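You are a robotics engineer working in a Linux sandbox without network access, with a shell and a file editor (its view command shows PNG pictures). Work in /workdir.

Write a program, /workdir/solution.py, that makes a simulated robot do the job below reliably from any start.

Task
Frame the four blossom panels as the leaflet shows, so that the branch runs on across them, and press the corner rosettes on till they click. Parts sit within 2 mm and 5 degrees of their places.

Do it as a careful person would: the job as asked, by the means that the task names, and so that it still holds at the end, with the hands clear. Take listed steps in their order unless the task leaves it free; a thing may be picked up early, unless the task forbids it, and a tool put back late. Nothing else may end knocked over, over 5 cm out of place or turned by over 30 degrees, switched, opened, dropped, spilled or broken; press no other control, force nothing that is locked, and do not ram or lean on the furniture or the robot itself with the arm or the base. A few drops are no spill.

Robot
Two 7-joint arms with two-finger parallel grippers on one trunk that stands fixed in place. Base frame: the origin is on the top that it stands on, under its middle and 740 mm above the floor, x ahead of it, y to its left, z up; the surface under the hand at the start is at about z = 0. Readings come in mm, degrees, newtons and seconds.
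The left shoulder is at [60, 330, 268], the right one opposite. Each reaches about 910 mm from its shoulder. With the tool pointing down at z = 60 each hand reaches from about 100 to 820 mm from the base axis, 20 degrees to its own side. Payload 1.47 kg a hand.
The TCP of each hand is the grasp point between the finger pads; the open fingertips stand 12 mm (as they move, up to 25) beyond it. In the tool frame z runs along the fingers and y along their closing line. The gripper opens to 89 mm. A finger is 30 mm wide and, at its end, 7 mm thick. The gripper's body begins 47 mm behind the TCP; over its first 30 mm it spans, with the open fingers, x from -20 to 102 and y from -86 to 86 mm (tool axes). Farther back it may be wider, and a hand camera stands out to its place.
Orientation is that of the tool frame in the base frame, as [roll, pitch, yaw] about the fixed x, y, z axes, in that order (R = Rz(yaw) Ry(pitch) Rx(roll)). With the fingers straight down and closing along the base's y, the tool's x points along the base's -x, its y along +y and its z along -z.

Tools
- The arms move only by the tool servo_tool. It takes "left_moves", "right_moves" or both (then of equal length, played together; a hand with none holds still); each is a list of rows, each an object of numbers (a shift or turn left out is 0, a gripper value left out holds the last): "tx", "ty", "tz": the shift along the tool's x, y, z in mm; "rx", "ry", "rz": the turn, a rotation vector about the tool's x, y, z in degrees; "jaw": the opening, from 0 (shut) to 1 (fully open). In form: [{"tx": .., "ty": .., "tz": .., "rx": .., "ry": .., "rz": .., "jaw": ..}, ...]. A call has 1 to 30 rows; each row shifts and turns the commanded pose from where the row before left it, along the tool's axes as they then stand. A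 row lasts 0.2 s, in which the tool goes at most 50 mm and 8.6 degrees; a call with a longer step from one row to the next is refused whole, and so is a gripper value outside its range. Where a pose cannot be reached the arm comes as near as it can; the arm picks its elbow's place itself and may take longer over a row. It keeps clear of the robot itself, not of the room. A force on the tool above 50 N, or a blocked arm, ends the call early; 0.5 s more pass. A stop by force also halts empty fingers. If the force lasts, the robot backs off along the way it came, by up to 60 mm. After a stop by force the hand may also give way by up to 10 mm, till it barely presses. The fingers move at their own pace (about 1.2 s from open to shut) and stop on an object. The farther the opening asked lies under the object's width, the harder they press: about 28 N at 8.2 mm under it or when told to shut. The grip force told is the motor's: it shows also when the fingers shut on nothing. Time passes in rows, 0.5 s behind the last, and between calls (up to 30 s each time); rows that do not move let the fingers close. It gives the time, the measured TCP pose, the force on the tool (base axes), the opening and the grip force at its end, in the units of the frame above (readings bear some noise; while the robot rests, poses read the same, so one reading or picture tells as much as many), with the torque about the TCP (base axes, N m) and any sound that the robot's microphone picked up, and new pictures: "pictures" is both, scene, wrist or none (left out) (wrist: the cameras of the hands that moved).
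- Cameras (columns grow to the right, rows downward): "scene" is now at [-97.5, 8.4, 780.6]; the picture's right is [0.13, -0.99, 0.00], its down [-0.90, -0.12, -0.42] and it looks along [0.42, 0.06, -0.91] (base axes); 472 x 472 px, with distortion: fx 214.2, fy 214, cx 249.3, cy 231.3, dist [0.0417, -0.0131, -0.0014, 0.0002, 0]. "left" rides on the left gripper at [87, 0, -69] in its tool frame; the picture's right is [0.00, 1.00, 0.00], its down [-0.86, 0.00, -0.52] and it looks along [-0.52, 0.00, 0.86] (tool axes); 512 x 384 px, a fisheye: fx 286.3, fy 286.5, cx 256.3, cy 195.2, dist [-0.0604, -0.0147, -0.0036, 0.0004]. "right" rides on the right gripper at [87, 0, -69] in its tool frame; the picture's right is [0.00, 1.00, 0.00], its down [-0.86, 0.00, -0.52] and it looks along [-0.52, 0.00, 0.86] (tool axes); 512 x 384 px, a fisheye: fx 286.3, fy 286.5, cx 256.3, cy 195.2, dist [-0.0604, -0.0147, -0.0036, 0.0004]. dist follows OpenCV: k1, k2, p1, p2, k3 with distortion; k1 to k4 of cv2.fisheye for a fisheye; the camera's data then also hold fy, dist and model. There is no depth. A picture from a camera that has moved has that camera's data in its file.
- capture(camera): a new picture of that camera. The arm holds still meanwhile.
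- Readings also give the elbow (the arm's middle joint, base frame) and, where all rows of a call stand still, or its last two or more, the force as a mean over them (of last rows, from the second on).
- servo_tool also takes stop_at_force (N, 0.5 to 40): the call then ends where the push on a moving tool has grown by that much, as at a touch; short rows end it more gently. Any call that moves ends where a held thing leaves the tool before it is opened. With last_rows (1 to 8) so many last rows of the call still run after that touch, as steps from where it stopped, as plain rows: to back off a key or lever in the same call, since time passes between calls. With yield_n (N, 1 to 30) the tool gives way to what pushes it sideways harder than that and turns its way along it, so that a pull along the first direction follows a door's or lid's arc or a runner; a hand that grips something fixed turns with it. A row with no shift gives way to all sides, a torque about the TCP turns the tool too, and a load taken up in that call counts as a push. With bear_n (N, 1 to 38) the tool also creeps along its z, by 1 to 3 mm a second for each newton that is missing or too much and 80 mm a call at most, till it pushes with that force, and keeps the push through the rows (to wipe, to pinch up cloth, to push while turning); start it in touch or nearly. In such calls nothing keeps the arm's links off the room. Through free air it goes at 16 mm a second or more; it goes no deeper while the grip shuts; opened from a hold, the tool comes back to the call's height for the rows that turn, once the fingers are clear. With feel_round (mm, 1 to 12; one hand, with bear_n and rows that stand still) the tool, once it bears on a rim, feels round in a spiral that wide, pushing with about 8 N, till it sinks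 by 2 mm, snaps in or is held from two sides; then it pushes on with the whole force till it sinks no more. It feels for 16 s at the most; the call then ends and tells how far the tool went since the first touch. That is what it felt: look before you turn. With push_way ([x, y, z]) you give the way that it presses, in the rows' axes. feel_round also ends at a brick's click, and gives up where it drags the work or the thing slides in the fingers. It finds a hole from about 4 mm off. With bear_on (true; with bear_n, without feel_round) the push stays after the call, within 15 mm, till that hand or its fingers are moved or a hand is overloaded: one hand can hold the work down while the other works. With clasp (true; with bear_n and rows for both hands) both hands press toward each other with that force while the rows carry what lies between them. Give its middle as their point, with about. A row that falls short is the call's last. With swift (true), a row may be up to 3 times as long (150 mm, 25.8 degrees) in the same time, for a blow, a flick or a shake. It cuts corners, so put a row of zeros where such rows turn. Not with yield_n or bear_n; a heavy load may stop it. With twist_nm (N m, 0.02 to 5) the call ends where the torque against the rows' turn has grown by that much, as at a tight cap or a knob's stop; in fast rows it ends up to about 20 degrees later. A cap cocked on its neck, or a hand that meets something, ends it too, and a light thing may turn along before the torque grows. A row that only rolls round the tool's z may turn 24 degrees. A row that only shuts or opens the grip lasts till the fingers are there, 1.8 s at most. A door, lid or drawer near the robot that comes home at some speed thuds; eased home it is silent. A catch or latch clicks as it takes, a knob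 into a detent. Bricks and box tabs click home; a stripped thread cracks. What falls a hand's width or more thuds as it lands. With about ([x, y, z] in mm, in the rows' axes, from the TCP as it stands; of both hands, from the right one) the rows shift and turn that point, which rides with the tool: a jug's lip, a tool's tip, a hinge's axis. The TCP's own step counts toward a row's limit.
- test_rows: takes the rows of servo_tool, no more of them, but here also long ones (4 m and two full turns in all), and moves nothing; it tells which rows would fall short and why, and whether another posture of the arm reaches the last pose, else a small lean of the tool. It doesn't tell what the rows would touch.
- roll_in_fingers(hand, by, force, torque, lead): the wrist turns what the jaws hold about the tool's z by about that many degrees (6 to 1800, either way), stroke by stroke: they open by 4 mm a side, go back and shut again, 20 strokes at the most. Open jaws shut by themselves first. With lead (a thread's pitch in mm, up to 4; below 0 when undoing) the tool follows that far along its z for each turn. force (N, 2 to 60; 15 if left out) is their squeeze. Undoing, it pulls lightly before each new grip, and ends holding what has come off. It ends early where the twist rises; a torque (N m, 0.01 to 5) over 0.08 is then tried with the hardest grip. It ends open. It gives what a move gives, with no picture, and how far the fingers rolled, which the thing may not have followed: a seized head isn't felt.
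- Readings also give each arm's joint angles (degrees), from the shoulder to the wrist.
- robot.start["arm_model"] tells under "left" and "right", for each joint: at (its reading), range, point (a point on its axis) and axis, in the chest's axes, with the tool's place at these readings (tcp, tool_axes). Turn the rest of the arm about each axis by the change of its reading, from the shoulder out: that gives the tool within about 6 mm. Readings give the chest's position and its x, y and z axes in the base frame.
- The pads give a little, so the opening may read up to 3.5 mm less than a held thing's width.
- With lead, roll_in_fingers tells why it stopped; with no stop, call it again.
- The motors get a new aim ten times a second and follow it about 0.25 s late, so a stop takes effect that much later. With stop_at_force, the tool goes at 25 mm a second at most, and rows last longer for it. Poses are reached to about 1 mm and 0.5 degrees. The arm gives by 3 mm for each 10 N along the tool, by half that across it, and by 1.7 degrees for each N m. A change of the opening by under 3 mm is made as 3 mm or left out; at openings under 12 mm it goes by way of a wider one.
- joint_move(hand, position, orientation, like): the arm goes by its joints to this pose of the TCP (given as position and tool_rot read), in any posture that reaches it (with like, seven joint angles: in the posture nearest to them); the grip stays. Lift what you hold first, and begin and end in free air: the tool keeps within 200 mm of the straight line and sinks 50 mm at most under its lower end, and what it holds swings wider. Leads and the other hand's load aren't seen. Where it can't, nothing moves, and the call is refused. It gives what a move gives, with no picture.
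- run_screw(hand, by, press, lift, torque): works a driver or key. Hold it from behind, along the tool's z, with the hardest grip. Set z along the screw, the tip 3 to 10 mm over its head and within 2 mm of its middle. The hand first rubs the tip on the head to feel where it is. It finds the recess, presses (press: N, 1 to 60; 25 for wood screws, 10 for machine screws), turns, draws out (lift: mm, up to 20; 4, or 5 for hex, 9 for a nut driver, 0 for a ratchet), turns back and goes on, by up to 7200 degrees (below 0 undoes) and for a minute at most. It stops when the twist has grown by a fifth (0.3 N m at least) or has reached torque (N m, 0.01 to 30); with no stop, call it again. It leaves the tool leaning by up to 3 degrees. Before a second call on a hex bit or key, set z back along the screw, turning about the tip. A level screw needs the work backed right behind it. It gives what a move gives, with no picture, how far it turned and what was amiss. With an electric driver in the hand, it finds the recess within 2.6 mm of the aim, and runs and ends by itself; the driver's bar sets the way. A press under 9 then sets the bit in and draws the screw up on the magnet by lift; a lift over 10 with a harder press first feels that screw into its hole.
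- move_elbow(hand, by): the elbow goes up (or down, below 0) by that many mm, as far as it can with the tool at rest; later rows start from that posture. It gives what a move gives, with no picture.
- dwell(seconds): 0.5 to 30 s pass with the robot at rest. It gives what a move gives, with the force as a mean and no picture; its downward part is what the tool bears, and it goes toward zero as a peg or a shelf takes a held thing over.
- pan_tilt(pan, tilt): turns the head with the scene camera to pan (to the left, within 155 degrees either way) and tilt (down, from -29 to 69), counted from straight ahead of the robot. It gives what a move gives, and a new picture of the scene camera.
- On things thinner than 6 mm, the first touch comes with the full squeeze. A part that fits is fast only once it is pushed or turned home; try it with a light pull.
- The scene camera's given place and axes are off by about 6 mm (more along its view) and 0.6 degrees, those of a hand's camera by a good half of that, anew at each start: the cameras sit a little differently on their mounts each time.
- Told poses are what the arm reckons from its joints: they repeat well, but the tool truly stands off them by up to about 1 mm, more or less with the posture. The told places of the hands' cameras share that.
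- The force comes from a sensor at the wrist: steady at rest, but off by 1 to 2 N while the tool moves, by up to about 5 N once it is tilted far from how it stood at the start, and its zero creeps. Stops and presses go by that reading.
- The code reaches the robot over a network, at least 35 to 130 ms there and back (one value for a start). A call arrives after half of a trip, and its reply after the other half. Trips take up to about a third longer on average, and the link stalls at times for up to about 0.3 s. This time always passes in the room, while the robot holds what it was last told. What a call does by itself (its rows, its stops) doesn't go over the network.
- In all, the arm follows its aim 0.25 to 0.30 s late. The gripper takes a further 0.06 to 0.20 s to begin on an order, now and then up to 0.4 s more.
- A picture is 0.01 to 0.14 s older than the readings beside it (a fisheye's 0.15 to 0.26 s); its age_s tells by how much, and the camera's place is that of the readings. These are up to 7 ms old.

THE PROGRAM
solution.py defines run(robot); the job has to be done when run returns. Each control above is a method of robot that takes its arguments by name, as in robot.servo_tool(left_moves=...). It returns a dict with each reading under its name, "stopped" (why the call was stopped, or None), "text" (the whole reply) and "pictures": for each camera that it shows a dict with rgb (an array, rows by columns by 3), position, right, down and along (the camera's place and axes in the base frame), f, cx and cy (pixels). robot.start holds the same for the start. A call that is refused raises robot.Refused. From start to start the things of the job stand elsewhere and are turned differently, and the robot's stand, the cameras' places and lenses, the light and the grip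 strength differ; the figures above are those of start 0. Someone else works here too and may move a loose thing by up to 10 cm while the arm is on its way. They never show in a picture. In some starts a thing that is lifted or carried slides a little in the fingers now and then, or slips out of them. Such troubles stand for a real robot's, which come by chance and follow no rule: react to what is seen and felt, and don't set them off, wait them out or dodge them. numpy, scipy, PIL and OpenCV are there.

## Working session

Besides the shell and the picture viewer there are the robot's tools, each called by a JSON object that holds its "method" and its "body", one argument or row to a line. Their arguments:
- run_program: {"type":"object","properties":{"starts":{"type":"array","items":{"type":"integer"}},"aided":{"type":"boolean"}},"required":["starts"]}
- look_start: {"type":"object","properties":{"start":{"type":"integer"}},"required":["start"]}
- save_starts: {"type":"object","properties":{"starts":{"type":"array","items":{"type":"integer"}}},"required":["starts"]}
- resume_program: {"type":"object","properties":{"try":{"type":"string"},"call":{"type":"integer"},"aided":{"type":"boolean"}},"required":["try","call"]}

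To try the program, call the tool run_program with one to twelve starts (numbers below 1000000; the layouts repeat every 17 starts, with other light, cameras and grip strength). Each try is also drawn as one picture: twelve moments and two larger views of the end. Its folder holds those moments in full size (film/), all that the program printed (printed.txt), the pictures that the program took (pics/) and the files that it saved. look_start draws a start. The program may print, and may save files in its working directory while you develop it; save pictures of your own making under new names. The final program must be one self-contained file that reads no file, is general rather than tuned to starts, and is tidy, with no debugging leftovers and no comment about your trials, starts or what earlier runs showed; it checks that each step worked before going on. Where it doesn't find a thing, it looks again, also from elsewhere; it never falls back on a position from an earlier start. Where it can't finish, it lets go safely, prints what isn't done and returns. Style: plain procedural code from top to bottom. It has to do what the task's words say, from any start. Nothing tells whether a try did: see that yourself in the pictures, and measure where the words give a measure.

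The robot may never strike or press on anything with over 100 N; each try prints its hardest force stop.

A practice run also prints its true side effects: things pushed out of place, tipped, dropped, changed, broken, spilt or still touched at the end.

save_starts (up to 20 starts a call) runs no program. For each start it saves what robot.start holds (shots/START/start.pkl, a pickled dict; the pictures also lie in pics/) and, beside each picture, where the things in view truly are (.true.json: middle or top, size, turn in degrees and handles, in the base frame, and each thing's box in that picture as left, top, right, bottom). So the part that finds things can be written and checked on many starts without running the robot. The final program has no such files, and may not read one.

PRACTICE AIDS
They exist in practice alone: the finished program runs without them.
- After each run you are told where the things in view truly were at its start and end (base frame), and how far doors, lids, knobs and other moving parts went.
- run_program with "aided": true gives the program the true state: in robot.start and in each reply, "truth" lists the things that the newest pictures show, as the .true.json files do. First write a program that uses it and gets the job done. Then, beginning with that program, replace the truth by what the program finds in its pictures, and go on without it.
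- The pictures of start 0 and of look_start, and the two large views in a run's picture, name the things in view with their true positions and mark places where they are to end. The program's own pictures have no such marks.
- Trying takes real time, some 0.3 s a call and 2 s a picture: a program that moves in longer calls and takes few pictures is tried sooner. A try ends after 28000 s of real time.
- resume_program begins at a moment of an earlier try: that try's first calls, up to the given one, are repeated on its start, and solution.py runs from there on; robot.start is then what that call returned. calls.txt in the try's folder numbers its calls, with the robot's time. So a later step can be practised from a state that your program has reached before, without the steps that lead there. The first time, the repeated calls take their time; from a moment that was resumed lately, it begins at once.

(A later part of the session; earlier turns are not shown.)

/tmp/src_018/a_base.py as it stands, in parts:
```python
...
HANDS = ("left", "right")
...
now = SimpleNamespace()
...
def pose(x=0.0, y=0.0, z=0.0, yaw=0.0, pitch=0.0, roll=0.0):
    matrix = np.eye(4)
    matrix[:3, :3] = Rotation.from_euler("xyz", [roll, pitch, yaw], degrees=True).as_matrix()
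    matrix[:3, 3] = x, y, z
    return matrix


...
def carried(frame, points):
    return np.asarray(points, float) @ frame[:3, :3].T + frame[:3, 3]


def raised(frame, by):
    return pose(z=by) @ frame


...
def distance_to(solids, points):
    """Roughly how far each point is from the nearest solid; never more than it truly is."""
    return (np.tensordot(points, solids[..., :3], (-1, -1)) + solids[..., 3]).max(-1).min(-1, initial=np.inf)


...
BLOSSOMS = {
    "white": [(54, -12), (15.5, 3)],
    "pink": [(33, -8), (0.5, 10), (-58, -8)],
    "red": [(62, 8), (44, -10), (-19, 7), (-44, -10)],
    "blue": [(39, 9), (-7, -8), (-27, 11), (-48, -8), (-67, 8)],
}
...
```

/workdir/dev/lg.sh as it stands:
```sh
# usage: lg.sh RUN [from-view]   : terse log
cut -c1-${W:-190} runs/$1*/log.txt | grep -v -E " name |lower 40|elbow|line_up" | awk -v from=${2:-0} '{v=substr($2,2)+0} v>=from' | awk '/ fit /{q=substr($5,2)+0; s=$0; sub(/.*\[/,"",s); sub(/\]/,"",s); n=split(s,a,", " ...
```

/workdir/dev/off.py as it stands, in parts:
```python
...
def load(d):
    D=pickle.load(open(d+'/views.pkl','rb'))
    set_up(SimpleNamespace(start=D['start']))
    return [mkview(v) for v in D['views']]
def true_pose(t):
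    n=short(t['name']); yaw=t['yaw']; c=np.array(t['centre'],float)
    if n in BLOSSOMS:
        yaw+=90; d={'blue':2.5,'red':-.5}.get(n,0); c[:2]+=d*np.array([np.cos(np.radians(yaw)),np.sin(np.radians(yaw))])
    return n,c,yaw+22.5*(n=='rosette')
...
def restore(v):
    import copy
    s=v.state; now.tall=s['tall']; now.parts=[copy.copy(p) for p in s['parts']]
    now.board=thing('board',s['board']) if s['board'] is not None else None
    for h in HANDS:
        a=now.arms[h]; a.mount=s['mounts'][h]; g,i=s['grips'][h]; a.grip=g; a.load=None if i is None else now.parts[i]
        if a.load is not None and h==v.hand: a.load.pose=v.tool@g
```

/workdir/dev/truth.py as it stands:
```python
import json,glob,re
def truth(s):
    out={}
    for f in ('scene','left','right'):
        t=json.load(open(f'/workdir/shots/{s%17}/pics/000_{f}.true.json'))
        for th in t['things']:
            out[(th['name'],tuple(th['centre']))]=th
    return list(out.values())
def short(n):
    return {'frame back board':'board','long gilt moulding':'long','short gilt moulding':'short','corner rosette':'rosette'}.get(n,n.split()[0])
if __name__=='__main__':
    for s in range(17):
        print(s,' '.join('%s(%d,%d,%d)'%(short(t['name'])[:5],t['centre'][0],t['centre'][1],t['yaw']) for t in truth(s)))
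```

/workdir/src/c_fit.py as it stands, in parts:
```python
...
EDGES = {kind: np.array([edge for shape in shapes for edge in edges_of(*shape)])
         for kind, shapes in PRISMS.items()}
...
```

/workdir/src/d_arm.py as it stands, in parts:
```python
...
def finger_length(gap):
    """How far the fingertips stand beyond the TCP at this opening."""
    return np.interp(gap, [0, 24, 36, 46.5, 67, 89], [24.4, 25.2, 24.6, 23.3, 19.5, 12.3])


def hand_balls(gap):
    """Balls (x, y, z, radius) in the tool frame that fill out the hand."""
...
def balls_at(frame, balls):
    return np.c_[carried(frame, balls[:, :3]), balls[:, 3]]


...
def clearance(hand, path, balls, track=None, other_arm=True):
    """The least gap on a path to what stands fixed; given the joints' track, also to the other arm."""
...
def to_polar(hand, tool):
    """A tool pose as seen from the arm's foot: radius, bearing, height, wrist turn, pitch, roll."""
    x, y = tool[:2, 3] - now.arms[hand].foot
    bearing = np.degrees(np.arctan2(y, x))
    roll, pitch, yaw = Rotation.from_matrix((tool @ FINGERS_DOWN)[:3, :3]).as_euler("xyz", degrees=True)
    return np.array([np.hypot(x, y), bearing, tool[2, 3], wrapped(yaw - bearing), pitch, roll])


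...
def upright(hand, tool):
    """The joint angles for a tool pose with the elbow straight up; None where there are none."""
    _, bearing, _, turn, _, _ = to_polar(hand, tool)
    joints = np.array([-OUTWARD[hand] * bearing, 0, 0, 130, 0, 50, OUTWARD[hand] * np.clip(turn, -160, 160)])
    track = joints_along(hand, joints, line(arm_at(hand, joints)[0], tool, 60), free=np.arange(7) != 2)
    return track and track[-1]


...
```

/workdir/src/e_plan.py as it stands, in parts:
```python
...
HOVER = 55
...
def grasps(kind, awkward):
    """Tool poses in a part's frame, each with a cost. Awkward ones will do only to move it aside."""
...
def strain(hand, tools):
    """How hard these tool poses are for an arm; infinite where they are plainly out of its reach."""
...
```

```bash
cd /workdir && echo "PP=$PYTHONPATH"; PYTHONPATH=dev:$PYTHONPATH python3 - <<'E'
from off import *
V=load('runs/021_start113')
for i in (16,17,22,23,30,31,45,46,60,61,75,76,90,91,130,131,145,146):
    v=V[i]; r=v.read; h=v.hand
    g=v.state['grips'][h][0]
    print(i,h,r[h+'_position'],r[h+'_tool_rot'],'F',r[h+'_ft_force'],'T',r[h+'_wrist_torque'],'gap',r[h+'_finger_gap'],r[h+'_grasp_force'], 'tips', None if g is None else np.round((inv(g)@pose(z=finger_length(v.gap)))[:3,3],1))
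E
```

```text
16 right [362.4, -274.2, 84.9] [179.9, 0.1, 7.1] F [0.1, -0.1, 0.4] T [0.02, 0.02, 0.0] gap 60.7 0.1 tips None
17 right [363.0, -274.4, 84.8] [179.9, 0.1, 7.1] F [0.4, -0.5, -0.4] T [0.08, 0.07, 0.01] gap 46.1 27.2 tips [-18.   -0.    5.8]
22 left [141.4, -178.7, 88.0] [-180.0, -15.0, -164.4] F [0.5, 0.0, -0.4] T [0.0, 0.1, 0.0] gap 60.7 0.1 tips None
23 left [141.7, -177.9, 89.0] [-180.0, -14.9, -164.4] F [0.4, 0.2, -1.0] T [-0.03, 0.07, 0.01] gap 46.1 26.7 tips [-37.    0.   10.4]
30 left [214.4, -319.2, 88.4] [-179.8, 11.9, 23.4] F [0.3, 0.0, -0.3] T [-0.01, 0.05, -0.01] gap 60.7 0.1 tips [-17.8  -0.1   8.4]
31 left [214.4, -319.1, 89.2] [-179.8, 11.9, 23.4] F [0.3, -0.2, -0.9] T [0.02, 0.04, -0.01] gap 46.1 27.5 tips [13.6  0.  11.1]
45 right [202.8, -324.1, 89.7] [179.9, 23.8, 23.6] F [0.5, -0.5, 0.4] T [0.08, 0.06, -0.02] gap 60.7 0.0 tips [-17.8  -0.1   7.9]
46 right [202.2, -324.8, 89.2] [179.9, 23.5, 23.6] F [0.5, -1.4, -3.0] T [0.1, -0.1, 0.0] gap 46.1 27.5 tips [-3.1 -0.  12. ]
60 left [213.6, -318.5, 86.9] [179.7, 11.9, 23.0] F [0.3, -0.3, -0.3] T [0.02, 0.05, 0.0] gap 60.7 0.0 tips [14.1  0.  13.7]
61 left [214.6, -318.9, 90.2] [179.8, 11.6, 23.1] F [1.6, -0.3, -1.6] T [0.04, -0.06, 0.01] gap 46.1 26.9 tips [13.6  0.  10.5]
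75 left [191.1, -329.1, 89.9] [-179.9, 23.8, 23.4] F [0.6, -0.1, -0.5] T [-0.01, 0.13, -0.02] gap 60.7 0.1 tips [14.2  0.  13.1]
76 left [191.8, -329.2, 90.2] [-180.0, 24.1, 23.4] F [2.0, 0.0, -2.8] T [0.02, -0.02, -0.04] gap 46.1 27.1 tips [-18.9  -0.   12.3]
90 right [248.9, -303.2, 87.7] [-179.9, 11.9, 23.8] F [0.5, -0.7, 0.0] T [0.13, 0.1, -0.02] gap 60.7 0.0 tips [-2.   0.  14.5]
91 right [249.2, -304.7, 89.4] [-179.9, 11.7, 23.7] F [0.6, -0.8, -1.2] T [0.15, -0.02, -0.01] gap 46.1 26.7 tips [50.6  0.  10.8]
130 left [140.1, 423.3, 94.9] [180.0, -42.1, -92.3] F [1.5, -1.3, 1.1] T [0.25, 0.18, -0.15] gap 38.9 0.1 tips [-19.2  -0.   11.4]
131 left [143.9, 421.5, 95.4] [-179.2, -42.0, -92.6] F [5.8, -2.4, -0.5] T [0.27, -0.05, 0.2] gap 25.2 28.2 tips [55. -0. 21.]
145 left [141.6, 421.8, 95.1] [180.0, -41.9, -90.5] F [1.4, -1.2, 1.0] T [0.22, 0.17, -0.13] gap 38.4 0.1 tips [55.6 -0.  21.6]
146 left [143.9, 424.1, 95.2] [-179.4, -41.8, -90.3] F [4.6, -2.0, -0.4] T [0.29, -0.02, 0.16] gap 24.7 28.2 tips [-55.2   0.   20.8]
```

```bash
cd /workdir && export PYTHONPATH=dev:$PYTHONPATH; python3 - <<'E'
from off import *
for s in range(17):
    out=[]
    for t in truth(s):
        n,c,yaw=true_pose(t); k='panel' if n in BLOSSOMS else n
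        if k not in EDGES: continue
        o=carried(pose(c[0],c[1],0,yaw),EDGES[k][:,0])[:,:2]
        d=min(norm(o-(60,y),axis=1).min() for y in (330,-330))
        if d<125: out.append('%s %.0f'%(n,d))
    print(s,out)
E
sh dev/lg.sh 021_start121 | grep -v -E "TEST|no travel" | cut -c1-230 | grep -A60 "DONE short" | grep -E "PLAN|TROUBLE|parts|DONE" | tail -16; echo; sh dev/lg.sh 021_start123 | grep -v -E "TEST|no travel" | cut -c1-230 | grep -B12 -A6 TROUBLE
```

```text
0 ['long 102', 'long 72']
1 ['long 96']
2 ['rosette 95']
3 ['long 124']
4 ['pink 92', 'rosette 98']
5 []
6 ['long 77']
7 ['pink 122']
8 ['long 118']
9 []
10 ['white 71']
11 ['pink 103', 'blue 64', 'short 66']
12 []
13 ['blue 107', 'short 113']
14 ['blue 117']
15 []
16 []
  657 v98 DONE rosette
  657 v98 PLAN rosette [138.0, -258.0] ('relay', 7.1, 'right', 'gap', 39, 'shift', 6.0, 'pick', [111.0, 45.0, 31.0, -139.0, -42.0], 'put', [300.0, 37.0, 31.0, -96.0, -42.0])
  662 v98 PLAN rosette [138.0, -258.0] ('relay', 8.3, 'right', 'gap', 39, 'shift', 14.0, 'pick', [117.0, 47.0, 31.0, -142.0, -42.0], 'put', [274.0, 43.0, 31.0, -102.0, -42.0])
  677 v99 PLAN rosette [139.0, -256.0] None
  677 v99 PLAN rosette [526.0, -298.0] ('direct', 0.2, 'right', 'gap', 39, 'shift', 0.0, 'pick', [467.0, 4.0, 27.0, 19.0, -0.0], 'put', [608.0, 44.0, 59.0, 5.0, -0.0])
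  733 v105 DONE rosette
  733 v105 PLAN rosette [139.0, -256.0] ('relay', 7.1, 'right', 'gap', 39, 'shift', 6.0, 'pick', [111.0, 46.0, 31.0, -122.0, -42.0], 'put', [273.0, 41.0, 31.0, -100.0, -42.0])
  743 v106 PLAN rosette [139.0, -256.0] ('relay', 8.3, 'right', 'gap', 39, 'shift', 14.0, 'pick', [116.0, 49.0, 30.0, -128.0, -42.0], 'put', [324.0, 43.0, 31.0, -103.0, -42.0])
  751 v107 PLAN rosette [139.0, -256.0] None
  766 v107 PLAN rosette [139.0, -256.0] ('relay', 4.3, 'left', 'gap', 39, 'shift', 9.0, 'pick', [585.0, -82.0, 30.0, 140.0, 24.0], 'put', [528.0, -78.0, 31.0, 123.0, 24.0])
  790 v108 PLAN rosette [138.0, -257.0] None
  790 v108 PLAN rosette [138.0, -257.0] None
  790 v108 TROUBLE no rosette found that a hand can take
  852 v118 parts [('rosette', 137.0, -257.0, -0.0, -68)]
  852 v118 PLAN rosette [137.0, -257.0] None
  852 v118 PLAN rosette [137.0, -257.0] None

  252 v28    fit pink q0.53 [0.1, -0.0, 0.0, -0.0, -0.2, 0.0]
  260 v29   lower 8.5 True [315.1, -23.4, 43.6] F [-0.8, 0.1, 0.3] 
  260 v30   off_seat pink [0.7, 1.0] [0.0, 0.4, 0.3, 0.1, 0.5, 0.3]
  264 v31   off_seat pink [0.6, 1.0] [-0.1, 0.3, 0.2, 0.2, 0.5, 0.3]
  264 v31 DONE pink
  273 v31 PLAN red [285.0, -575.0] ('direct', 1.6, 'right', 'gap', 61, 'shift', 18.0, 'pick', [348.0, -46.0, 30.0, -148.0, -0.0], 'put', [328.0, 54.0, 40.0, 36.0, -0.0])
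  293 v32   grip right
  311 v35   lower 8.5 True [253.1, -65.6, 39.6] F [-0.2, -0.4, -0.3] 
  312 v36   off_seat red [0.5, 1.5] [-0.5, -0.2, 1.1, 0.0, 0.3, -0.1]
  315 v37   off_seat red [0.6, 1.5] [-0.6, 0.1, 1.1, 0.1, 0.3, 0.1]
  315 v37 DONE red
  317 v37 PLAN white [651.0, -333.0] ('direct', 0.7, 'right', 'gap', 61, 'shift', 18.0, 'pick', [601.0, -2.0, 30.0, 124.0, -0.0], 'put', [412.0, 40.0, 40.0, 50.0, -0.0])
  337 v38 TROUBLE the fingers met something above the panel
  394 v48 parts [('long', 401.0, 115.0, 0.0, 1), ('long', 379.0, 164.0, 1.0, -2), ('white', 603.0, -318.0, -0.0, -59), ('short', 404.0, 258.0, 1.0, 4), ('short', 348.0, 380.0, 1.0, -3), ('ro
  405 v48 PLAN white [603.0, -318.0] ('direct', 1.2, 'right', 'gap', 61, 'shift', 18.0, 'pick', [535.0, 3.0, 29.0, -62.0, -0.0], 'put', [436.0, 43.0, 40.0, -134.0, -0.0])
  427 v49   grip right
  443 v52   lower 8.5 True [377.3, -31.2, 39.6] F [-0.4, -0.4, 0.7] 
  444 v53   off_seat white [0.4, 1.1] [-0.3, 0.0, 1.1, -0.1, 0.0, 0.2]
  447 v54   off_seat white [1.0, 1.0] [-0.7, 0.5, 0.7, 0.0, -0.2, 0.4]
```

```bash
cd /workdir && sh dev/lg.sh 021_start116 | grep -v -E "TEST|no travel" | cut -c1-200 | grep -B32 -A12 "will not go in"
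```

```text
  741 v94    fit rosette q1.00 [0.4, -1.1, 0.3, -0.0, -0.0, 19.6]
  741 v94    fit rosette q1.00 [1.0, -0.7, 0.2, -0.0, -0.0, 5.5]
  741 v94 PLAN rosette [300.0, -292.0] ('direct', 0.7, 'right', 'gap', 39, 'shift', 0.0, 'pick', [243.0, 9.0, 27.0, -18.0, 0.0], 'put', [495.0, 57.0, 59.0, -8.0, -0.0])
  745 v95    fit rosette q1.00 [-0.6, -0.2, 0.2, -0.0, -0.0, -14.5]
  745 v95    fit rosette q1.00 [-0.4, -0.3, 0.2, -0.0, -0.0, 11.3]
  753 v95   grip right
  764 v97    fit rosette q0.04 [-0.0, 0.0, -0.0, -0.0, -0.0, -0.0]
  764 v97    fit rosette q0.86 [2.5, -2.9, 1.5, -0.2, -0.2, 0.0]
  769 v98   lower 10.0 True [336.3, 85.2, 62.2] F [0.3, -0.2, 0.3] 
  770 v99   off_seat rosette [0.3, 6.4] [-0.2, 0.2, 6.3, -0.1, 0.3, 0.3]
  776 v100   lower 10.0 True [338.3, 83.3, 62.2] F [0.2, -0.3, 0.6] 
  776 v101   off_seat rosette [2.1, 6.4] [1.6, 2.1, 6.3, -0.1, 0.3, 0.3]
  783 v102   lower 10.0 True [335.7, 84.7, 62.3] F [0.1, 0.1, 0.5] 
  783 v103   off_seat rosette [0.4, 6.6] [0.2, -0.4, 6.5, -0.0, -0.2, -0.2]
  791 v104   lower 10.0 True [336.4, 85.8, 62.3] F [0.1, -0.3, 0.4] 
  792 v105   off_seat rosette [1.0, 6.6] [-0.9, 0.3, 6.5, -0.1, 0.3, 0.2]
  797 v106   lower 10.0 True [336.7, 84.1, 62.4] F [0.1, 0.0, 0.2] 
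  798 v107   off_seat rosette [0.7, 6.5] [0.5, 0.7, 6.5, -0.1, 0.3, 0.3]
  803 v108   lower 10.0 True [337.5, 84.5, 62.3] F [0.1, -0.3, 0.6] 
  804 v109   off_seat rosette [1.4, 6.5] [0.6, 1.4, 6.4, -0.1, 0.3, 0.2]
  812 v110   lower 10.0 True [335.7, 86.2, 62.1] F [0.3, -0.1, 0.2] 
  813 v111   off_seat rosette [1.2, 6.4] [-1.1, -0.7, 6.3, -0.0, -0.2, -0.3]
  818 v112   lower 10.0 True [334.1, 87.4, 62.2] F [0.1, -0.2, 0.4] 
  819 v113   off_seat rosette [2.9, 6.3] [-2.9, -2.1, 6.3, -0.0, 0.1, 0.2]
  824 v114   lower 10.0 True [336.2, 85.4, 61.8] F [0.4, 0.1, 0.3] 
  825 v115   off_seat rosette [0.7, 6.3] [-0.6, 0.1, 6.2, -0.1, 0.1, 0.2]
  832 v116   lower 10.0 True [338.3, 86.5, 62.0] F [0.4, -0.2, 0.3] 
  833 v117   off_seat rosette [2.0, 6.3] [-1.6, 2.0, 6.3, -0.0, 0.1, -0.3]
  838 v118   lower 10.0 True [335.1, 83.9, 61.8] F [0.2, -0.5, 0.2] 
  839 v119   off_seat rosette [1.2, 6.2] [0.8, -1.2, 6.2, -0.1, 0.1, 0.1]
  844 v120   lower 10.0 True [336.6, 85.8, 61.9] F [0.3, 0.1, 0.7] 
  845 v121   off_seat rosette [0.8, 6.2] [-0.7, 0.6, 6.1, -0.1, 0.1, 0.2]
  846 v121 TROUBLE the rosette will not go in
  857 v121   lower 27.0 True [286.1, 63.6, 24.8] F [0.1, 0.1, 0.7] 
  909 v128 parts [('rosette', 288.0, 64.0, -0.0, -137), ('rosette', 136.0, -3.0, 0.0, -131), ('rosette', 44.0, -126.0, -0.0, -118), ('rosette', 76.0, -54.0, 0.0, -151)]
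  909 v128 PLAN rosette [44.0, -126.0] ('direct', 0.0, 'left', 'gap', 39, 'shift', 0.0, 'pick', [456.0, -92.0, 27.0, 19.0, 0.0], 'put', [464.0, -22.0, 59.0, -20.0, 0.0])
  928 v129    fit rosette q1.00 [-2.4, -1.3, -0.1, -0.0, 0.0, 18.1]
  928 v129    fit rosette q1.00 [-2.6, -0.6, -0.1, -0.0, 0.0, 3.8]
  928 v129    fit rosette q1.00 [-2.0, -1.8, -0.1, -0.0, 0.0, -10.9]
  928 v129 PLAN rosette [44.0, -123.0] ('direct', 0.0, 'left', 'gap', 39, 'shift', 0.0, 'pick', [454.0, -92.0, 27.0, -7.0, 0.0], 'put', [464.0, -22.0, 59.0, -20.0, 0.0])
  932 v130    fit rosette q1.00 [0.2, 0.6, 0.2, 0.0, 0.0, -15.6]
  932 v130    fit rosette q1.00 [-0.1, 0.6, 0.1, 0.0, 0.0, 13.8]
  941 v130   grip left
  955 v133   lower 10.0 False [491.3, 159.9, 59.5] F [0.0, 0.5, 2.4] 
  956 v134   off_seat rosette [0.6, 2.3] [0.2, -0.6, 2.3, -0.1, -0.0, -0.1]
```

```bash
cd /workdir && sh dev/lg.sh 021_start121 98 | cut -c1-330 | grep -v -E "fit rosette|off_seat|line_up" | head -70
```

```text
  656 v98   !! right stopped in row 20 (right hand): the force on the tool changed by as much as was asked; the commanded pose now lies on the row's line, as far along as the tool got snap [
  656 v98   lower 43.0 True [183.1, 130.8, 71.8] F [-0.5, -1.1, 1.0] snap
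  657 v98   press (np.float64(47.65427851035166), 'snap')
  657 v98 DONE rosette
  657 v98 PLAN rosette [138.0, -258.0] ('relay', 7.1, 'right', 'gap', 39, 'shift', 6.0, 'pick', [111.0, 45.0, 31.0, -139.0, -42.0], 'put', [300.0, 37.0, 31.0, -96.0, -42.0])
  662 v98   TEST ['right_moves'] 26 right hand would fall short: row 26 (row 26: the arm would meet the robot's body; short by 18.0 mm and 0.0 degrees; no clear posture reaches the last pose
  662 v98   TEST ['right_moves'] 25 right hand would fall short: row 25 (row 25: the arm would meet the robot's body; short by 7.0 mm and 3.0 degrees; no clear posture reaches the last pose 
  662 v98   TEST ['right_moves'] 18 right hand would fall short: row 18 (row 18: the arm would meet the robot's body; short by 18.0 mm and 0.0 degrees; no clear posture reaches the last pose
  662 v98   TEST ['right_moves'] 17 right hand would fall short: row 17 (row 17: the arm would meet the robot's body; short by 6.0 mm and 0.0 degrees; no clear posture reaches the last pose 
  662 v98   TEST ['right_moves'] 19 right hand would fall short: row 19 (row 19: the arm would meet the robot's body; short by 18.0 mm and 0.0 degrees; no clear posture reaches the last pose
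  662 v98   TEST ['right_moves'] 18 right hand would fall short: row 18 (row 18: the arm would meet the robot's body; short by 6.0 mm and 0.0 degrees; no clear posture reaches the last pose 
  662 v98   no travel right [111.0, 45.0, 86.0, -139.0, -42.0, -0.0]
  662 v98   TEST ['right_moves'] 17 right hand would fall short: row 13, 14, 15 (row 13: the arm would meet the robot's body; short by 21.0 mm and 0.0 degrees; no clear posture reaches the l
  662 v98   TEST ['right_moves'] 17 right hand would fall short: row 13, 14, 15 (row 13: the arm would meet the robot's body; short by 15.0 mm and 0.0 degrees; no clear posture reaches the l
  662 v98   TEST ['right_moves'] 17 right hand would fall short: row 13, 14, 15 (row 13: the arm would meet the robot's body; short by 25.0 mm and 0.0 degrees; no clear posture reaches the l
  662 v98   TEST ['right_moves'] 16 right hand would fall short: row 13, 14, 15, 16 (row 13: the arm would meet the robot's body; short by 25.0 mm and 1.0 degrees; no clear posture reaches t
  662 v98   TEST ['right_moves'] 16 right hand would fall short: row 14, 15, 16 (row 14: the arm would meet the robot's body; short by 17.0 mm and 0.0 degrees; no clear posture reaches the l
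  662 v98   TEST ['right_moves'] 18 right hand would fall short: row 15, 16, 17, 18 (row 15: the arm would meet the robot's body; short by 13.0 mm and 1.0 degrees; no clear posture reaches t
  662 v98 PLAN rosette [138.0, -258.0] ('relay', 8.3, 'right', 'gap', 39, 'shift', 14.0, 'pick', [117.0, 47.0, 31.0, -142.0, -42.0], 'put', [274.0, 43.0, 31.0, -102.0, -42.0])
  677 v99   TEST ['right_moves'] 7 right hand would fall short: row 2, 3, 4, 5, 6, 7 (row 2: the arm would meet the robot's body; short by 2.0 mm and 6.0 degrees; no clear posture reaches th
  677 v99   TEST ['right_moves'] 20 right hand would fall short: row 18, 19, 20 (row 18: the arm would meet the robot's body; short by 22.0 mm and 0.0 degrees; no clear posture reaches the l
  677 v99   TEST ['right_moves'] 7 right hand would fall short: row 4, 5, 6, 7 (row 4: the arm would meet the robot's body; short by 28.0 mm and 0.0 degrees; no clear posture reaches the las
  677 v99   TEST ['right_moves'] 7 right hand would fall short: row 1, 2, 3, 4, 5, 6, 7 (row 1: the arm would meet the robot's body; short by 3.0 mm and 3.0 degrees; no clear posture reaches
  677 v99   TEST ['right_moves'] 24 right hand would fall short: row 21, 22, 23, 24 (row 21: the arm would meet the robot's body; short by 105.0 mm and 0.0 degrees; no clear posture reaches 
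  677 v99   TEST ['right_moves'] 24 right hand would fall short: row 21, 22, 23, 24 (row 21: the arm would meet the robot's body; short by 96.0 mm and 0.0 degrees; no clear posture reaches t
  677 v99   TEST ['right_moves'] 24 right hand would fall short: row 21, 22, 23, 24 (row 21: the arm would meet the robot's body; short by 111.0 mm and 0.0 degrees; no clear posture reaches 
  677 v99   TEST ['right_moves'] 8 right hand would fall short: row 3, 4, 5, 6, 7, 8 (row 3: the arm would meet the robot's body; short by 2.0 mm and 6.0 degrees; no clear posture reaches th
  677 v99   TEST ['right_moves'] 20 right hand would fall short: row 18, 19, 20 (row 18: the arm would meet the robot's body; short by 19.0 mm and 0.0 degrees; no clear posture reaches the l
  677 v99   TEST ['right_moves'] 8 right hand would fall short: row 5, 6, 7, 8 (row 5: the arm would meet the robot's body; short by 27.0 mm and 0.0 degrees; no clear posture reaches the las
  677 v99   TEST ['right_moves'] 8 right hand would fall short: row 2, 3, 4, 5, 6, 7, 8 (row 2: the arm would meet the robot's body; short by 3.0 mm and 3.0 degrees; no clear posture reaches
  677 v99   TEST ['right_moves'] 24 right hand would fall short: row 21, 22, 23, 24 (row 21: the arm would meet the robot's body; short by 104.0 mm and 0.0 degrees; no clear posture reaches 
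  677 v99   TEST ['right_moves'] 24 right hand would fall short: row 21, 22, 23, 24 (row 21: the arm would meet the robot's body; short by 93.0 mm and 0.0 degrees; no clear posture reaches t
  677 v99   TEST ['right_moves'] 24 right hand would fall short: row 21, 22, 23, 24 (row 21: the arm would meet the robot's body; short by 110.0 mm and 0.0 degrees; no clear posture reaches 
  677 v99 PLAN rosette [139.0, -256.0] None
  677 v99 PLAN rosette [526.0, -298.0] ('direct', 0.2, 'right', 'gap', 39, 'shift', 0.0, 'pick', [467.0, 4.0, 27.0, 19.0, -0.0], 'put', [608.0, 44.0, 59.0, 5.0, -0.0])
  700 v100   grip right
  718 v103   lower 10.0 False [499.4, 88.6, 61.1] F [-1.0, -2.0, 0.5] 
  732 v105   !! right stopped in row 24 (right hand): the force on the tool changed by as much as was asked; the commanded pose now lies on the row's line, as far along as the tool got snap 
  732 v105   lower 43.0 True [503.2, 91.6, 71.9] F [-0.8, -1.4, -0.2] snap
  733 v105   press (np.float64(47.57616025465748), 'snap')
  733 v105 DONE rosette
  733 v105 PLAN rosette [139.0, -256.0] ('relay', 7.1, 'right', 'gap', 39, 'shift', 6.0, 'pick', [111.0, 46.0, 31.0, -122.0, -42.0], 'put', [273.0, 41.0, 31.0, -100.0, -42.0])
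  737 v105   TEST ['right_moves'] 18 right hand would fall short: row 18 (row 18: the arm would meet the robot's body; short by 20.0 mm and 0.0 degrees; no clear posture reaches the last pos
  743 v106   TEST ['right_moves'] 6 right hand would fall short: row 2, 3, 4, 5, 6 (row 2: the arm would meet the robot's body; short by 5.0 mm and 4.0 degrees; no clear posture reaches the 
  743 v106   TEST ['right_moves'] 6 right hand would fall short: row 2, 3, 4, 5, 6 (row 2: the arm would meet the robot's body; short by 5.0 mm and 4.0 degrees; no clear posture reaches the 
  743 v106 PLAN rosette [139.0, -256.0] ('relay', 8.3, 'right', 'gap', 39, 'shift', 14.0, 'pick', [116.0, 49.0, 30.0, -128.0, -42.0], 'put', [324.0, 43.0, 31.0, -103.0, -42.0])
  751 v107   TEST ['right_moves'] 5 right hand would fall short: row 2, 3, 4, 5 (row 2: the arm would meet the robot's body; short by 28.0 mm and 0.0 degrees; another posture of the arm reac
  751 v107   TEST ['right_moves'] 20 right hand would fall short: row 18, 19, 20 (row 18: the arm would meet the robot's body; short by 24.0 mm and 0.0 degrees; no clear posture reaches the 
  751 v107   TEST ['right_moves'] 5 right hand would fall short: row 1 (row 1: the arm would meet the robot's body; short by 8.0 mm and 2.0 degrees; no clear posture reaches the last pose fr
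  751 v107   TEST ['right_moves'] 5 right hand would fall short: row 2, 3, 4, 5 (row 2: the arm would meet the robot's body; short by 28.0 mm and 0.0 degrees; another posture of the arm reac
  751 v107   TEST ['right_moves'] 5 right hand would fall short: row 1 (row 1: the arm would meet the robot's body; short by 16.0 mm and 2.0 degrees; no clear posture reaches the last pose f
  751 v107   TEST ['right_moves'] 20 right hand would fall short: row 18, 19, 20 (row 18: the arm would meet the robot's body; short by 22.0 mm and 0.0 degrees; no clear posture reaches the 
  751 v107   TEST ['right_moves'] 6 right hand would fall short: row 2 (row 2: the arm would meet the robot's body; short by 8.0 mm and 2.0 degrees; no clear posture reaches the last pose fr
  751 v107   TEST ['right_moves'] 6 right hand would fall short: row 3, 4, 5, 6 (row 3: the arm would meet the robot's body; short by 25.0 mm and 0.0 degrees; another posture of the arm reac
  751 v107   TEST ['right_moves'] 6 right hand would fall short: row 2 (row 2: the arm would meet the robot's body; short by 16.0 mm and 2.0 degrees; no clear posture reaches the last pose f
  751 v107 PLAN rosette [139.0, -256.0] None
  766 v107 PLAN rosette [139.0, -256.0] ('relay', 4.3, 'left', 'gap', 39, 'shift', 9.0, 'pick', [585.0, -82.0, 30.0, 140.0, 24.0], 'put', [528.0, -78.0, 31.0, 123.0, 24.0])
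  790 v108   TEST ['right_moves'] 20 right hand would fall short: row 18, 19, 20 (row 18: the arm would meet the robot's body; short by 22.0 mm and 0.0 degrees; no clear posture reaches the 
  790 v108   TEST ['right_moves'] 20 right hand would fall short: row 18, 19, 20 (row 18: the arm would meet the robot's body; short by 22.0 mm and 0.0 degrees; no clear posture reaches the 
  790 v108   TEST ['right_moves'] 20 right hand would fall short: row 18, 19, 20 (row 18: the arm would meet the robot's body; short by 15.0 mm and 0.0 degrees; no clear posture reaches the 
  790 v108   TEST ['right_moves'] 26 right hand would fall short: row 22, 23, 24, 25, 26 (row 22: the arm would meet the robot's body; short by 45.0 mm and 0.0 degrees; no clear posture reac
  790 v108   TEST ['right_moves'] 20 right hand would fall short: row 18, 19, 20 (row 18: the arm would meet the robot's body; short by 19.0 mm and 0.0 degrees; no clear posture reaches the 
  790 v108   TEST ['right_moves'] 20 right hand would fall short: row 18, 19, 20 (row 18: the arm would meet the robot's body; short by 9.0 mm and 0.0 degrees; another posture of the arm rea
  790 v108   TEST ['right_moves'] 20 right hand would fall short: row 18, 19, 20 (row 18: the arm would meet the robot's body; short by 29.0 mm and 0.0 degrees; no clear posture reaches the 
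  790 v108   TEST ['right_moves'] 20 right hand would fall short: row 18, 19, 20 (row 18: the arm would meet the robot's body; short by 19.0 mm and 0.0 degrees; no clear posture reaches the 
  790 v108   TEST ['right_moves'] 20 right hand would fall short: row 18, 19, 20 (row 18: the arm would meet the robot's body; short by 19.0 mm and 0.0 degrees; no clear posture reaches the 
  790 v108   TEST ['right_moves'] 20 right hand would fall short: row 18, 19, 20 (row 18: the arm would meet the robot's body; short by 10.0 mm and 0.0 degrees; no clear posture reaches the 
  790 v108   TEST ['right_moves'] 26 right hand would fall short: row 22, 23, 24, 25, 26 (row 22: the arm would meet the robot's body; short by 43.0 mm and 0.0 degrees; no clear posture reac
  790 v108   TEST ['right_moves'] 20 right hand would fall short: row 18, 19, 20 (row 18: the arm would meet the robot's body; short by 16.0 mm and 0.0 degrees; no clear posture reaches the 
  790 v108   TEST ['right_moves'] 20 right hand would fall short: row 18, 19, 20 (row 18: the arm would meet the robot's body; short by 6.0 mm and 0.0 degrees; another posture of the arm rea
```

```bash
cd /workdir && export PYTHONPATH=dev:$PYTHONPATH; sh dev/lg.sh 021_start121 107 | cut -c1-230 | grep -v -E "fit rosette|off_seat|line_up|TEST" | head -50; python3 - <<'E'
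from off import *
V=load('runs/021_start121')
for i in (107,108):
    v=V[i]; restore(v); now.read=v.read
    print(i,v.hand,[ (h,v.read[h+'_joint angles'],v.read[h+'_elbow'],v.read[h+'_position']) for h in HANDS])
part=[p for p in now.parts if p.seat is None][0]
rows=[]
for g,c in grasps('rosette',True):
    tool=part.pose@g; s=strain('left',tool)
    if not np.isfinite(s): continue
    q=upright('left',tool); q2=upright('left',raised(tool,HOVER))
    b=hand_balls(39)
    tools=[tool,raised(tool,HOVER)]
    own=np.vstack([balls_at(t,b) for t in tools])
    rows.append((round(c+s,1),np.round(to_polar('left',tool)),round(clearance('left',tools,b)), q is not None and q2 is not None and (round(clearance('left',tools,b,[q,q2],False)),round(clearance('left',tools,b,[q,q2]))), round((distance_to(now.tall,own[:,:3])-own[:,3]).min())))
rows.sort(key=lambda r:r[0])
for r in rows[:60]:
    if r[2]>-8: print(r)
E
```

```text
  751 v107 PLAN rosette [139.0, -256.0] None
  766 v107 PLAN rosette [139.0, -256.0] ('relay', 4.3, 'left', 'gap', 39, 'shift', 9.0, 'pick', [585.0, -82.0, 30.0, 140.0, 24.0], 'put', [528.0, -78.0, 31.0, 123.0, 24.0])
  790 v108 PLAN rosette [138.0, -257.0] None
  790 v108 PLAN rosette [138.0, -257.0] None
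  790 v108 TROUBLE no rosette found that a hand can take
  849 v117   no travel right [436.0, -82.0, 330.0, 90.0, -28.0, -0.0]
  852 v118 parts [('rosette', 137.0, -257.0, -0.0, -68)]
  852 v118 PLAN rosette [137.0, -257.0] None
  852 v118 PLAN rosette [137.0, -257.0] None
  852 v118 TROUBLE no rosette found that a hand can take
  922 v128 parts [('rosette', 139.0, -258.0, 0.0, -75)]
  934 v128 PLAN rosette [139.0, -258.0] None
  934 v128 PLAN rosette [139.0, -258.0] None
  934 v128 TROUBLE no rosette found that a hand can take
  996 v138 parts [('rosette', 138.0, -257.0, 0.0, -96)]
  996 v138 PLAN rosette [138.0, -257.0] None
 1011 v138 PLAN rosette [138.0, -257.0] ('relay', 4.1, 'left', 'gap', 39, 'shift', 9.0, 'pick', [588.0, -82.0, 31.0, 121.0, 24.0], 'put', [536.0, -74.0, 31.0, 120.0, 24.0])
 1036 v139 PLAN rosette [139.0, -257.0] None
 1036 v139 PLAN rosette [139.0, -257.0] ('relay', 5.3, 'left', 'gap', 39, 'shift', 9.0, 'pick', [585.0, -82.0, 32.0, 138.0, 24.0], 'put', [536.0, -74.0, 31.0, 120.0, 24.0])
 1062 v140   grip left
 1071 v141   lower 27.0 True [204.2, -186.9, 29.5] F [0.0, 0.4, 0.8] 
 1076 v141 PLAN rosette [199.0, -192.0] ('direct', 0.0, 'left', 'gap', 39, 'shift', 0.0, 'pick', [540.0, -75.0, 27.0, -14.0, 0.0], 'put', [372.0, -13.0, 61.0, 16.0, 0.0])
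 1093 v142   grip left
 1106 v145   lower 10.0 False [420.7, 247.0, 58.3] F [2.2, 1.0, 0.4] 
 1119 v147   !! left stopped in row 18 (left hand): the force on the tool changed by as much as was asked; the commanded pose now lies on the row's line, as far along as the tool got snap [4
 1119 v147   lower 43.0 True [422.8, 246.1, 71.5] F [-1.5, 0.2, 4.1] snap
 1120 v147   press (np.float64(46.954942342749504), 'snap')
 1120 v147 DONE rosette
 1128 v147 END cpu 111 {'panel': 4, 'long': 2, 'short': 2, 'rosette': 4}
107 right [('left', [-68.0, -41.3, -1.3, 135.2, -0.8, 86.0, 1.1], [0.9, 188.0, 523.2], [152.4, 583.1, 329.5]), ('right', [66.2, -21.4, 13.6, 167.9, -11.2, 72.6, 163.6], [25.0, -378.8, 558.9], [135.8, -242.1, 83.2])]
108 left [('left', [36.3, 32.2, 43.5, 117.7, -9.4, 21.9, 138.2], [190.1, 189.0, 496.1], [143.7, -249.0, 85.3]), ('right', [-67.9, -41.0, -1.4, 135.2, -1.0, 86.0, 1.2], [1.1, -189.0, 523.9], [152.0, -583.8, 329.0])]
```

```bash
cd /workdir && export PYTHONPATH=dev:$PYTHONPATH; python3 - <<'E'
from off import *
V=load('runs/021_start121')
v=V[108]; restore(v); now.read=v.read
part=[p for p in now.parts if p.seat is None][0]
rows=[]
for g,c in grasps('rosette',True):
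    tool=part.pose@g; s=strain('left',tool)
    if not np.isfinite(s): continue
    q=upright('left',tool); q2=upright('left',raised(tool,HOVER))
    b=hand_balls(39)
    tools=[tool,raised(tool,HOVER)]
    own=np.vstack([balls_at(t,b) for t in tools])
    d=distance_to(now.tall,own[:,:3])-own[:,3]
    e=norm(own[:,:3]-(60,-330,268),axis=1)-128-own[:,3]
    rows.append((round(c+s,1),np.round(to_polar('left',tool)).astype(int).tolist(),round(clearance('left',tools,b)), q is not None and q2 is not None and (round(clearance('left',tools,b,[q,q2],False)),round(clearance('left',tools,b,[q,q2]))), 'tall',round(d.min()),own[d.argmin()].round().tolist(),'ball',round(e.min()),own[e.argmin()].round().tolist()))
rows.sort(key=lambda r:-r[2])
for r in rows[:60]:
    if r[1][2]<60 and r[3]: print(*r)
E
```

```text
3.3 [585, -82, 30, 140, 24, 0] -2 (-2, -2) tall 27 [115.0, -249.0, 18.0, 7.0] ball -2 [172.0, -203.0, 206.0, 54.0]
6.3 [585, -82, 33, 140, 24, 0] -3 (-3, -3) tall 27 [115.0, -249.0, 21.0, 7.0] ball -3 [172.0, -203.0, 209.0, 54.0]
2.9 [591, -82, 30, 94, 24, 0] -6 (-6, -6) tall 20 [138.0, -280.0, 18.0, 7.0] ball -6 [200.0, -242.0, 206.0, 54.0]
5.9 [591, -82, 33, 94, 24, 0] -7 (-7, -7) tall 20 [138.0, -280.0, 21.0, 7.0] ball -7 [200.0, -242.0, 209.0, 54.0]
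3.0 [591, -82, 30, 140, 24, 0] -9 (-9, -9) tall 19 [111.0, -256.0, 18.0, 7.0] ball -9 [168.0, -210.0, 206.0, 54.0]
6.0 [591, -82, 33, 140, 24, 0] -10 (-10, -10) tall 19 [111.0, -256.0, 21.0, 7.0] ball -10 [168.0, -210.0, 209.0, 54.0]
5.5 [578, -81, 28, -41, -52, 0] -11 (-11, -11) tall 31 [118.0, -245.0, 25.0, 7.0] ball -11 [148.0, -241.0, 199.0, 27.0]
2.6 [591, -82, 30, 95, 24, 0] -13 (-13, -13) tall 13 [130.0, -282.0, 18.0, 7.0] ball -13 [192.0, -244.0, 206.0, 54.0]
5.9 [590, -81, 28, -86, -52, 0] -13 (-13, -13) tall 24 [142.0, -279.0, 25.0, 7.0] ball -13 [157.0, -252.0, 199.0, 27.0]
8.5 [578, -81, 31, -41, -52, 0] -13 (-13, -13) tall 31 [118.0, -245.0, 28.0, 7.0] ball -13 [148.0, -241.0, 202.0, 27.0]
5.6 [591, -82, 33, 95, 24, 0] -14 (-14, -14) tall 13 [130.0, -282.0, 21.0, 7.0] ball -14 [192.0, -244.0, 209.0, 54.0]
8.9 [590, -81, 31, -86, -52, 0] -14 (-14, -14) tall 24 [142.0, -279.0, 28.0, 7.0] ball -14 [157.0, -252.0, 202.0, 27.0]
3.3 [597, -83, 30, 141, 24, 0] -17 (-17, -17) tall 11 [107.0, -263.0, 18.0, 7.0] ball -16 [163.0, -217.0, 206.0, 54.0]
6.3 [597, -83, 33, 141, 24, 0] -18 (-18, -18) tall 11 [107.0, -263.0, 21.0, 7.0] ball -18 [163.0, -217.0, 209.0, 54.0]
5.2 [584, -82, 28, -40, -52, 0] -18 (-18, -18) tall 23 [113.0, -252.0, 25.0, 7.0] ball -18 [144.0, -247.0, 199.0, 27.0]
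5.7 [590, -81, 28, -86, -52, 0] -19 (-19, -19) tall 17 [134.0, -281.0, 25.0, 7.0] ball -19 [149.0, -254.0, 199.0, 27.0]
2.9 [592, -83, 30, 96, 24, 0] -20 (-20, -20) tall 7 [122.0, -284.0, 18.0, 7.0] ball -20 [184.0, -246.0, 206.0, 54.0]
8.2 [584, -82, 31, -40, -52, 0] -20 (-20, -20) tall 23 [113.0, -252.0, 28.0, 7.0] ball -20 [144.0, -247.0, 202.0, 27.0]
5.9 [592, -83, 33, 96, 24, 0] -21 (-21, -21) tall 7 [122.0, -284.0, 21.0, 7.0] ball -21 [184.0, -246.0, 209.0, 54.0]
8.7 [590, -81, 31, -86, -52, 0] -21 (-21, -21) tall 17 [134.0, -281.0, 28.0, 7.0] ball -21 [149.0, -254.0, 202.0, 27.0]
8.2 [582, -82, 31, 5, -52, 0] -24 (-24, -24) tall 13 [118.0, -271.0, 28.0, 7.0] ball -23 [137.0, -246.0, 202.0, 27.0]
5.9 [591, -82, 28, -85, -52, 0] -25 (-25, -25) tall 10 [126.0, -283.0, 25.0, 7.0] ball -25 [141.0, -255.0, 199.0, 27.0]
5.5 [591, -82, 28, -40, -52, 0] -25 (-25, -25) tall 15 [109.0, -259.0, 25.0, 7.0] ball -25 [140.0, -254.0, 199.0, 27.0]
5.5 [590, -82, 28, 5, -52, 0] -26 (-26, -26) tall 9 [120.0, -279.0, 25.0, 7.0] ball -26 [138.0, -254.0, 199.0, 27.0]
5.1 [597, -82, 30, -131, -30, 0] -26 (-26, -26) tall 13 [140.0, -287.0, 43.0, 17.0] ball -26 [111.0, -239.0, 193.0, 27.0]
8.5 [591, -82, 31, -40, -52, 0] -26 (-26, -26) tall 15 [109.0, -259.0, 28.0, 7.0] ball -26 [140.0, -254.0, 202.0, 27.0]
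8.5 [590, -82, 31, 5, -52, 0] -27 (-27, -27) tall 9 [120.0, -279.0, 28.0, 7.0] ball -27 [138.0, -254.0, 202.0, 27.0]
5.5 [591, -82, 28, 50, -52, 0] -27 (-27, -27) tall -9 [72.0, -272.0, 65.0, 20.0] ball -27 [137.0, -255.0, 199.0, 27.0]
8.9 [591, -82, 31, -85, -52, 0] -27 (-27, -27) tall 10 [126.0, -283.0, 28.0, 7.0] ball -27 [141.0, -255.0, 202.0, 27.0]
5.2 [586, -83, 28, 51, -52, 0] -28 (-28, -28) tall -4 [65.0, -267.0, 65.0, 20.0] ball -28 [130.0, -251.0, 199.0, 27.0]
4.7 [592, -82, 30, -130, -30, 0] -28 (-28, -28) tall 12 [114.0, -268.0, 20.0, 7.0] ball -28 [139.0, -256.0, 199.0, 28.0]
8.1 [597, -82, 33, -131, -30, 0] -28 (-28, -28) tall 14 [121.0, -272.0, 23.0, 7.0] ball -28 [111.0, -239.0, 196.0, 27.0]
4.5 [577, -82, 30, 5, -42, 0] -29 (-29, -29) tall 16 [117.0, -265.0, 23.0, 7.0] ball -29 [140.0, -261.0, 199.0, 27.0]
4.5 [582, -83, 30, 51, -42, 0] -29 (-29, -29) tall -6 [67.0, -268.0, 75.0, 20.0] ball -29 [108.0, -237.0, 197.0, 28.0]
5.5 [581, -84, 28, 51, -52, 0] -29 (-29, -29) tall 0 [59.0, -263.0, 65.0, 20.0] ball -29 [123.0, -246.0, 199.0, 27.0]
8.5 [591, -82, 31, 50, -52, 0] -29 (-29, -29) tall -9 [72.0, -272.0, 68.0, 20.0] ball -29 [137.0, -255.0, 202.0, 27.0]
2.2 [585, -82, 29, 140, 12, 0] -29 (-29, -29) tall 29 [117.0, -247.0, 14.0, 7.0] ball -29 [158.0, -226.0, 213.0, 54.0]
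7.7 [592, -82, 33, -130, -30, 0] -29 (-29, -29) tall 12 [114.0, -268.0, 23.0, 7.0] ball -29 [139.0, -256.0, 202.0, 28.0]
6.7 [595, -82, 30, -130, -42, 0] -29 (-29, -29) tall 11 [139.0, -286.0, 41.0, 17.0] ball -29 [128.0, -249.0, 199.0, 27.0]
6.8 [590, -83, 30, -130, -42, 0] -29 (-29, -29) tall 11 [109.0, -265.0, 23.0, 7.0] ball -29 [121.0, -245.0, 199.0, 27.0]
7.5 [577, -82, 33, 5, -42, 0] -30 (-30, -30) tall 16 [117.0, -265.0, 26.0, 7.0] ball -30 [140.0, -261.0, 202.0, 27.0]
8.2 [586, -83, 31, 51, -52, 0] -30 (-30, -30) tall -4 [65.0, -267.0, 68.0, 20.0] ball -30 [130.0, -251.0, 202.0, 27.0]
5.2 [585, -82, 32, 140, 12, 0] -30 (-30, -30) tall 29 [117.0, -247.0, 17.0, 7.0] ball -30 [158.0, -226.0, 216.0, 54.0]
9.7 [595, -82, 33, -130, -42, 0] -30 (-30, -30) tall 13 [116.0, -269.0, 26.0, 7.0] ball -30 [128.0, -249.0, 202.0, 27.0]
4.8 [587, -83, 30, -129, -30, 0] -30 (-30, -30) tall 6 [133.0, -310.0, 82.0, 20.0] ball -30 [189.0, -288.0, 200.0, 54.0]
4.9 [590, -81, 30, -86, -42, 0] -30 (-30, -30) tall 22 [140.0, -280.0, 23.0, 7.0] ball -30 [134.0, -257.0, 199.0, 27.0]
7.5 [582, -83, 33, 51, -42, 0] -31 (-31, -31) tall -6 [67.0, -268.0, 78.0, 20.0] ball -31 [108.0, -237.0, 200.0, 28.0]
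8.5 [581, -84, 31, 51, -52, 0] -31 (-31, -31) tall 0 [59.0, -263.0, 68.0, 20.0] ball -31 [123.0, -246.0, 202.0, 27.0]
3.5 [597, -82, 30, 50, 24, 0] -31 (-31, -31) tall 14 [141.0, -315.0, 85.0, 20.0] ball -31 [192.0, -289.0, 206.0, 54.0]
1.7 [591, -82, 29, 94, 12, 0] -31 (-31, -31) tall 22 [140.0, -280.0, 14.0, 7.0] ball -31 [174.0, -248.0, 213.0, 54.0]
7.8 [587, -83, 33, -129, -30, 0] -31 (-31, -31) tall 6 [133.0, -310.0, 85.0, 20.0] ball -31 [189.0, -288.0, 203.0, 54.0]
9.8 [590, -83, 33, -130, -42, 0] -31 (-31, -31) tall 11 [109.0, -265.0, 26.0, 7.0] ball -31 [121.0, -245.0, 202.0, 27.0]
4.5 [581, -81, 30, -41, -42, 0] -31 (-31, -31) tall 29 [117.0, -247.0, 23.0, 7.0] ball -30 [136.0, -260.0, 199.0, 27.0]
```

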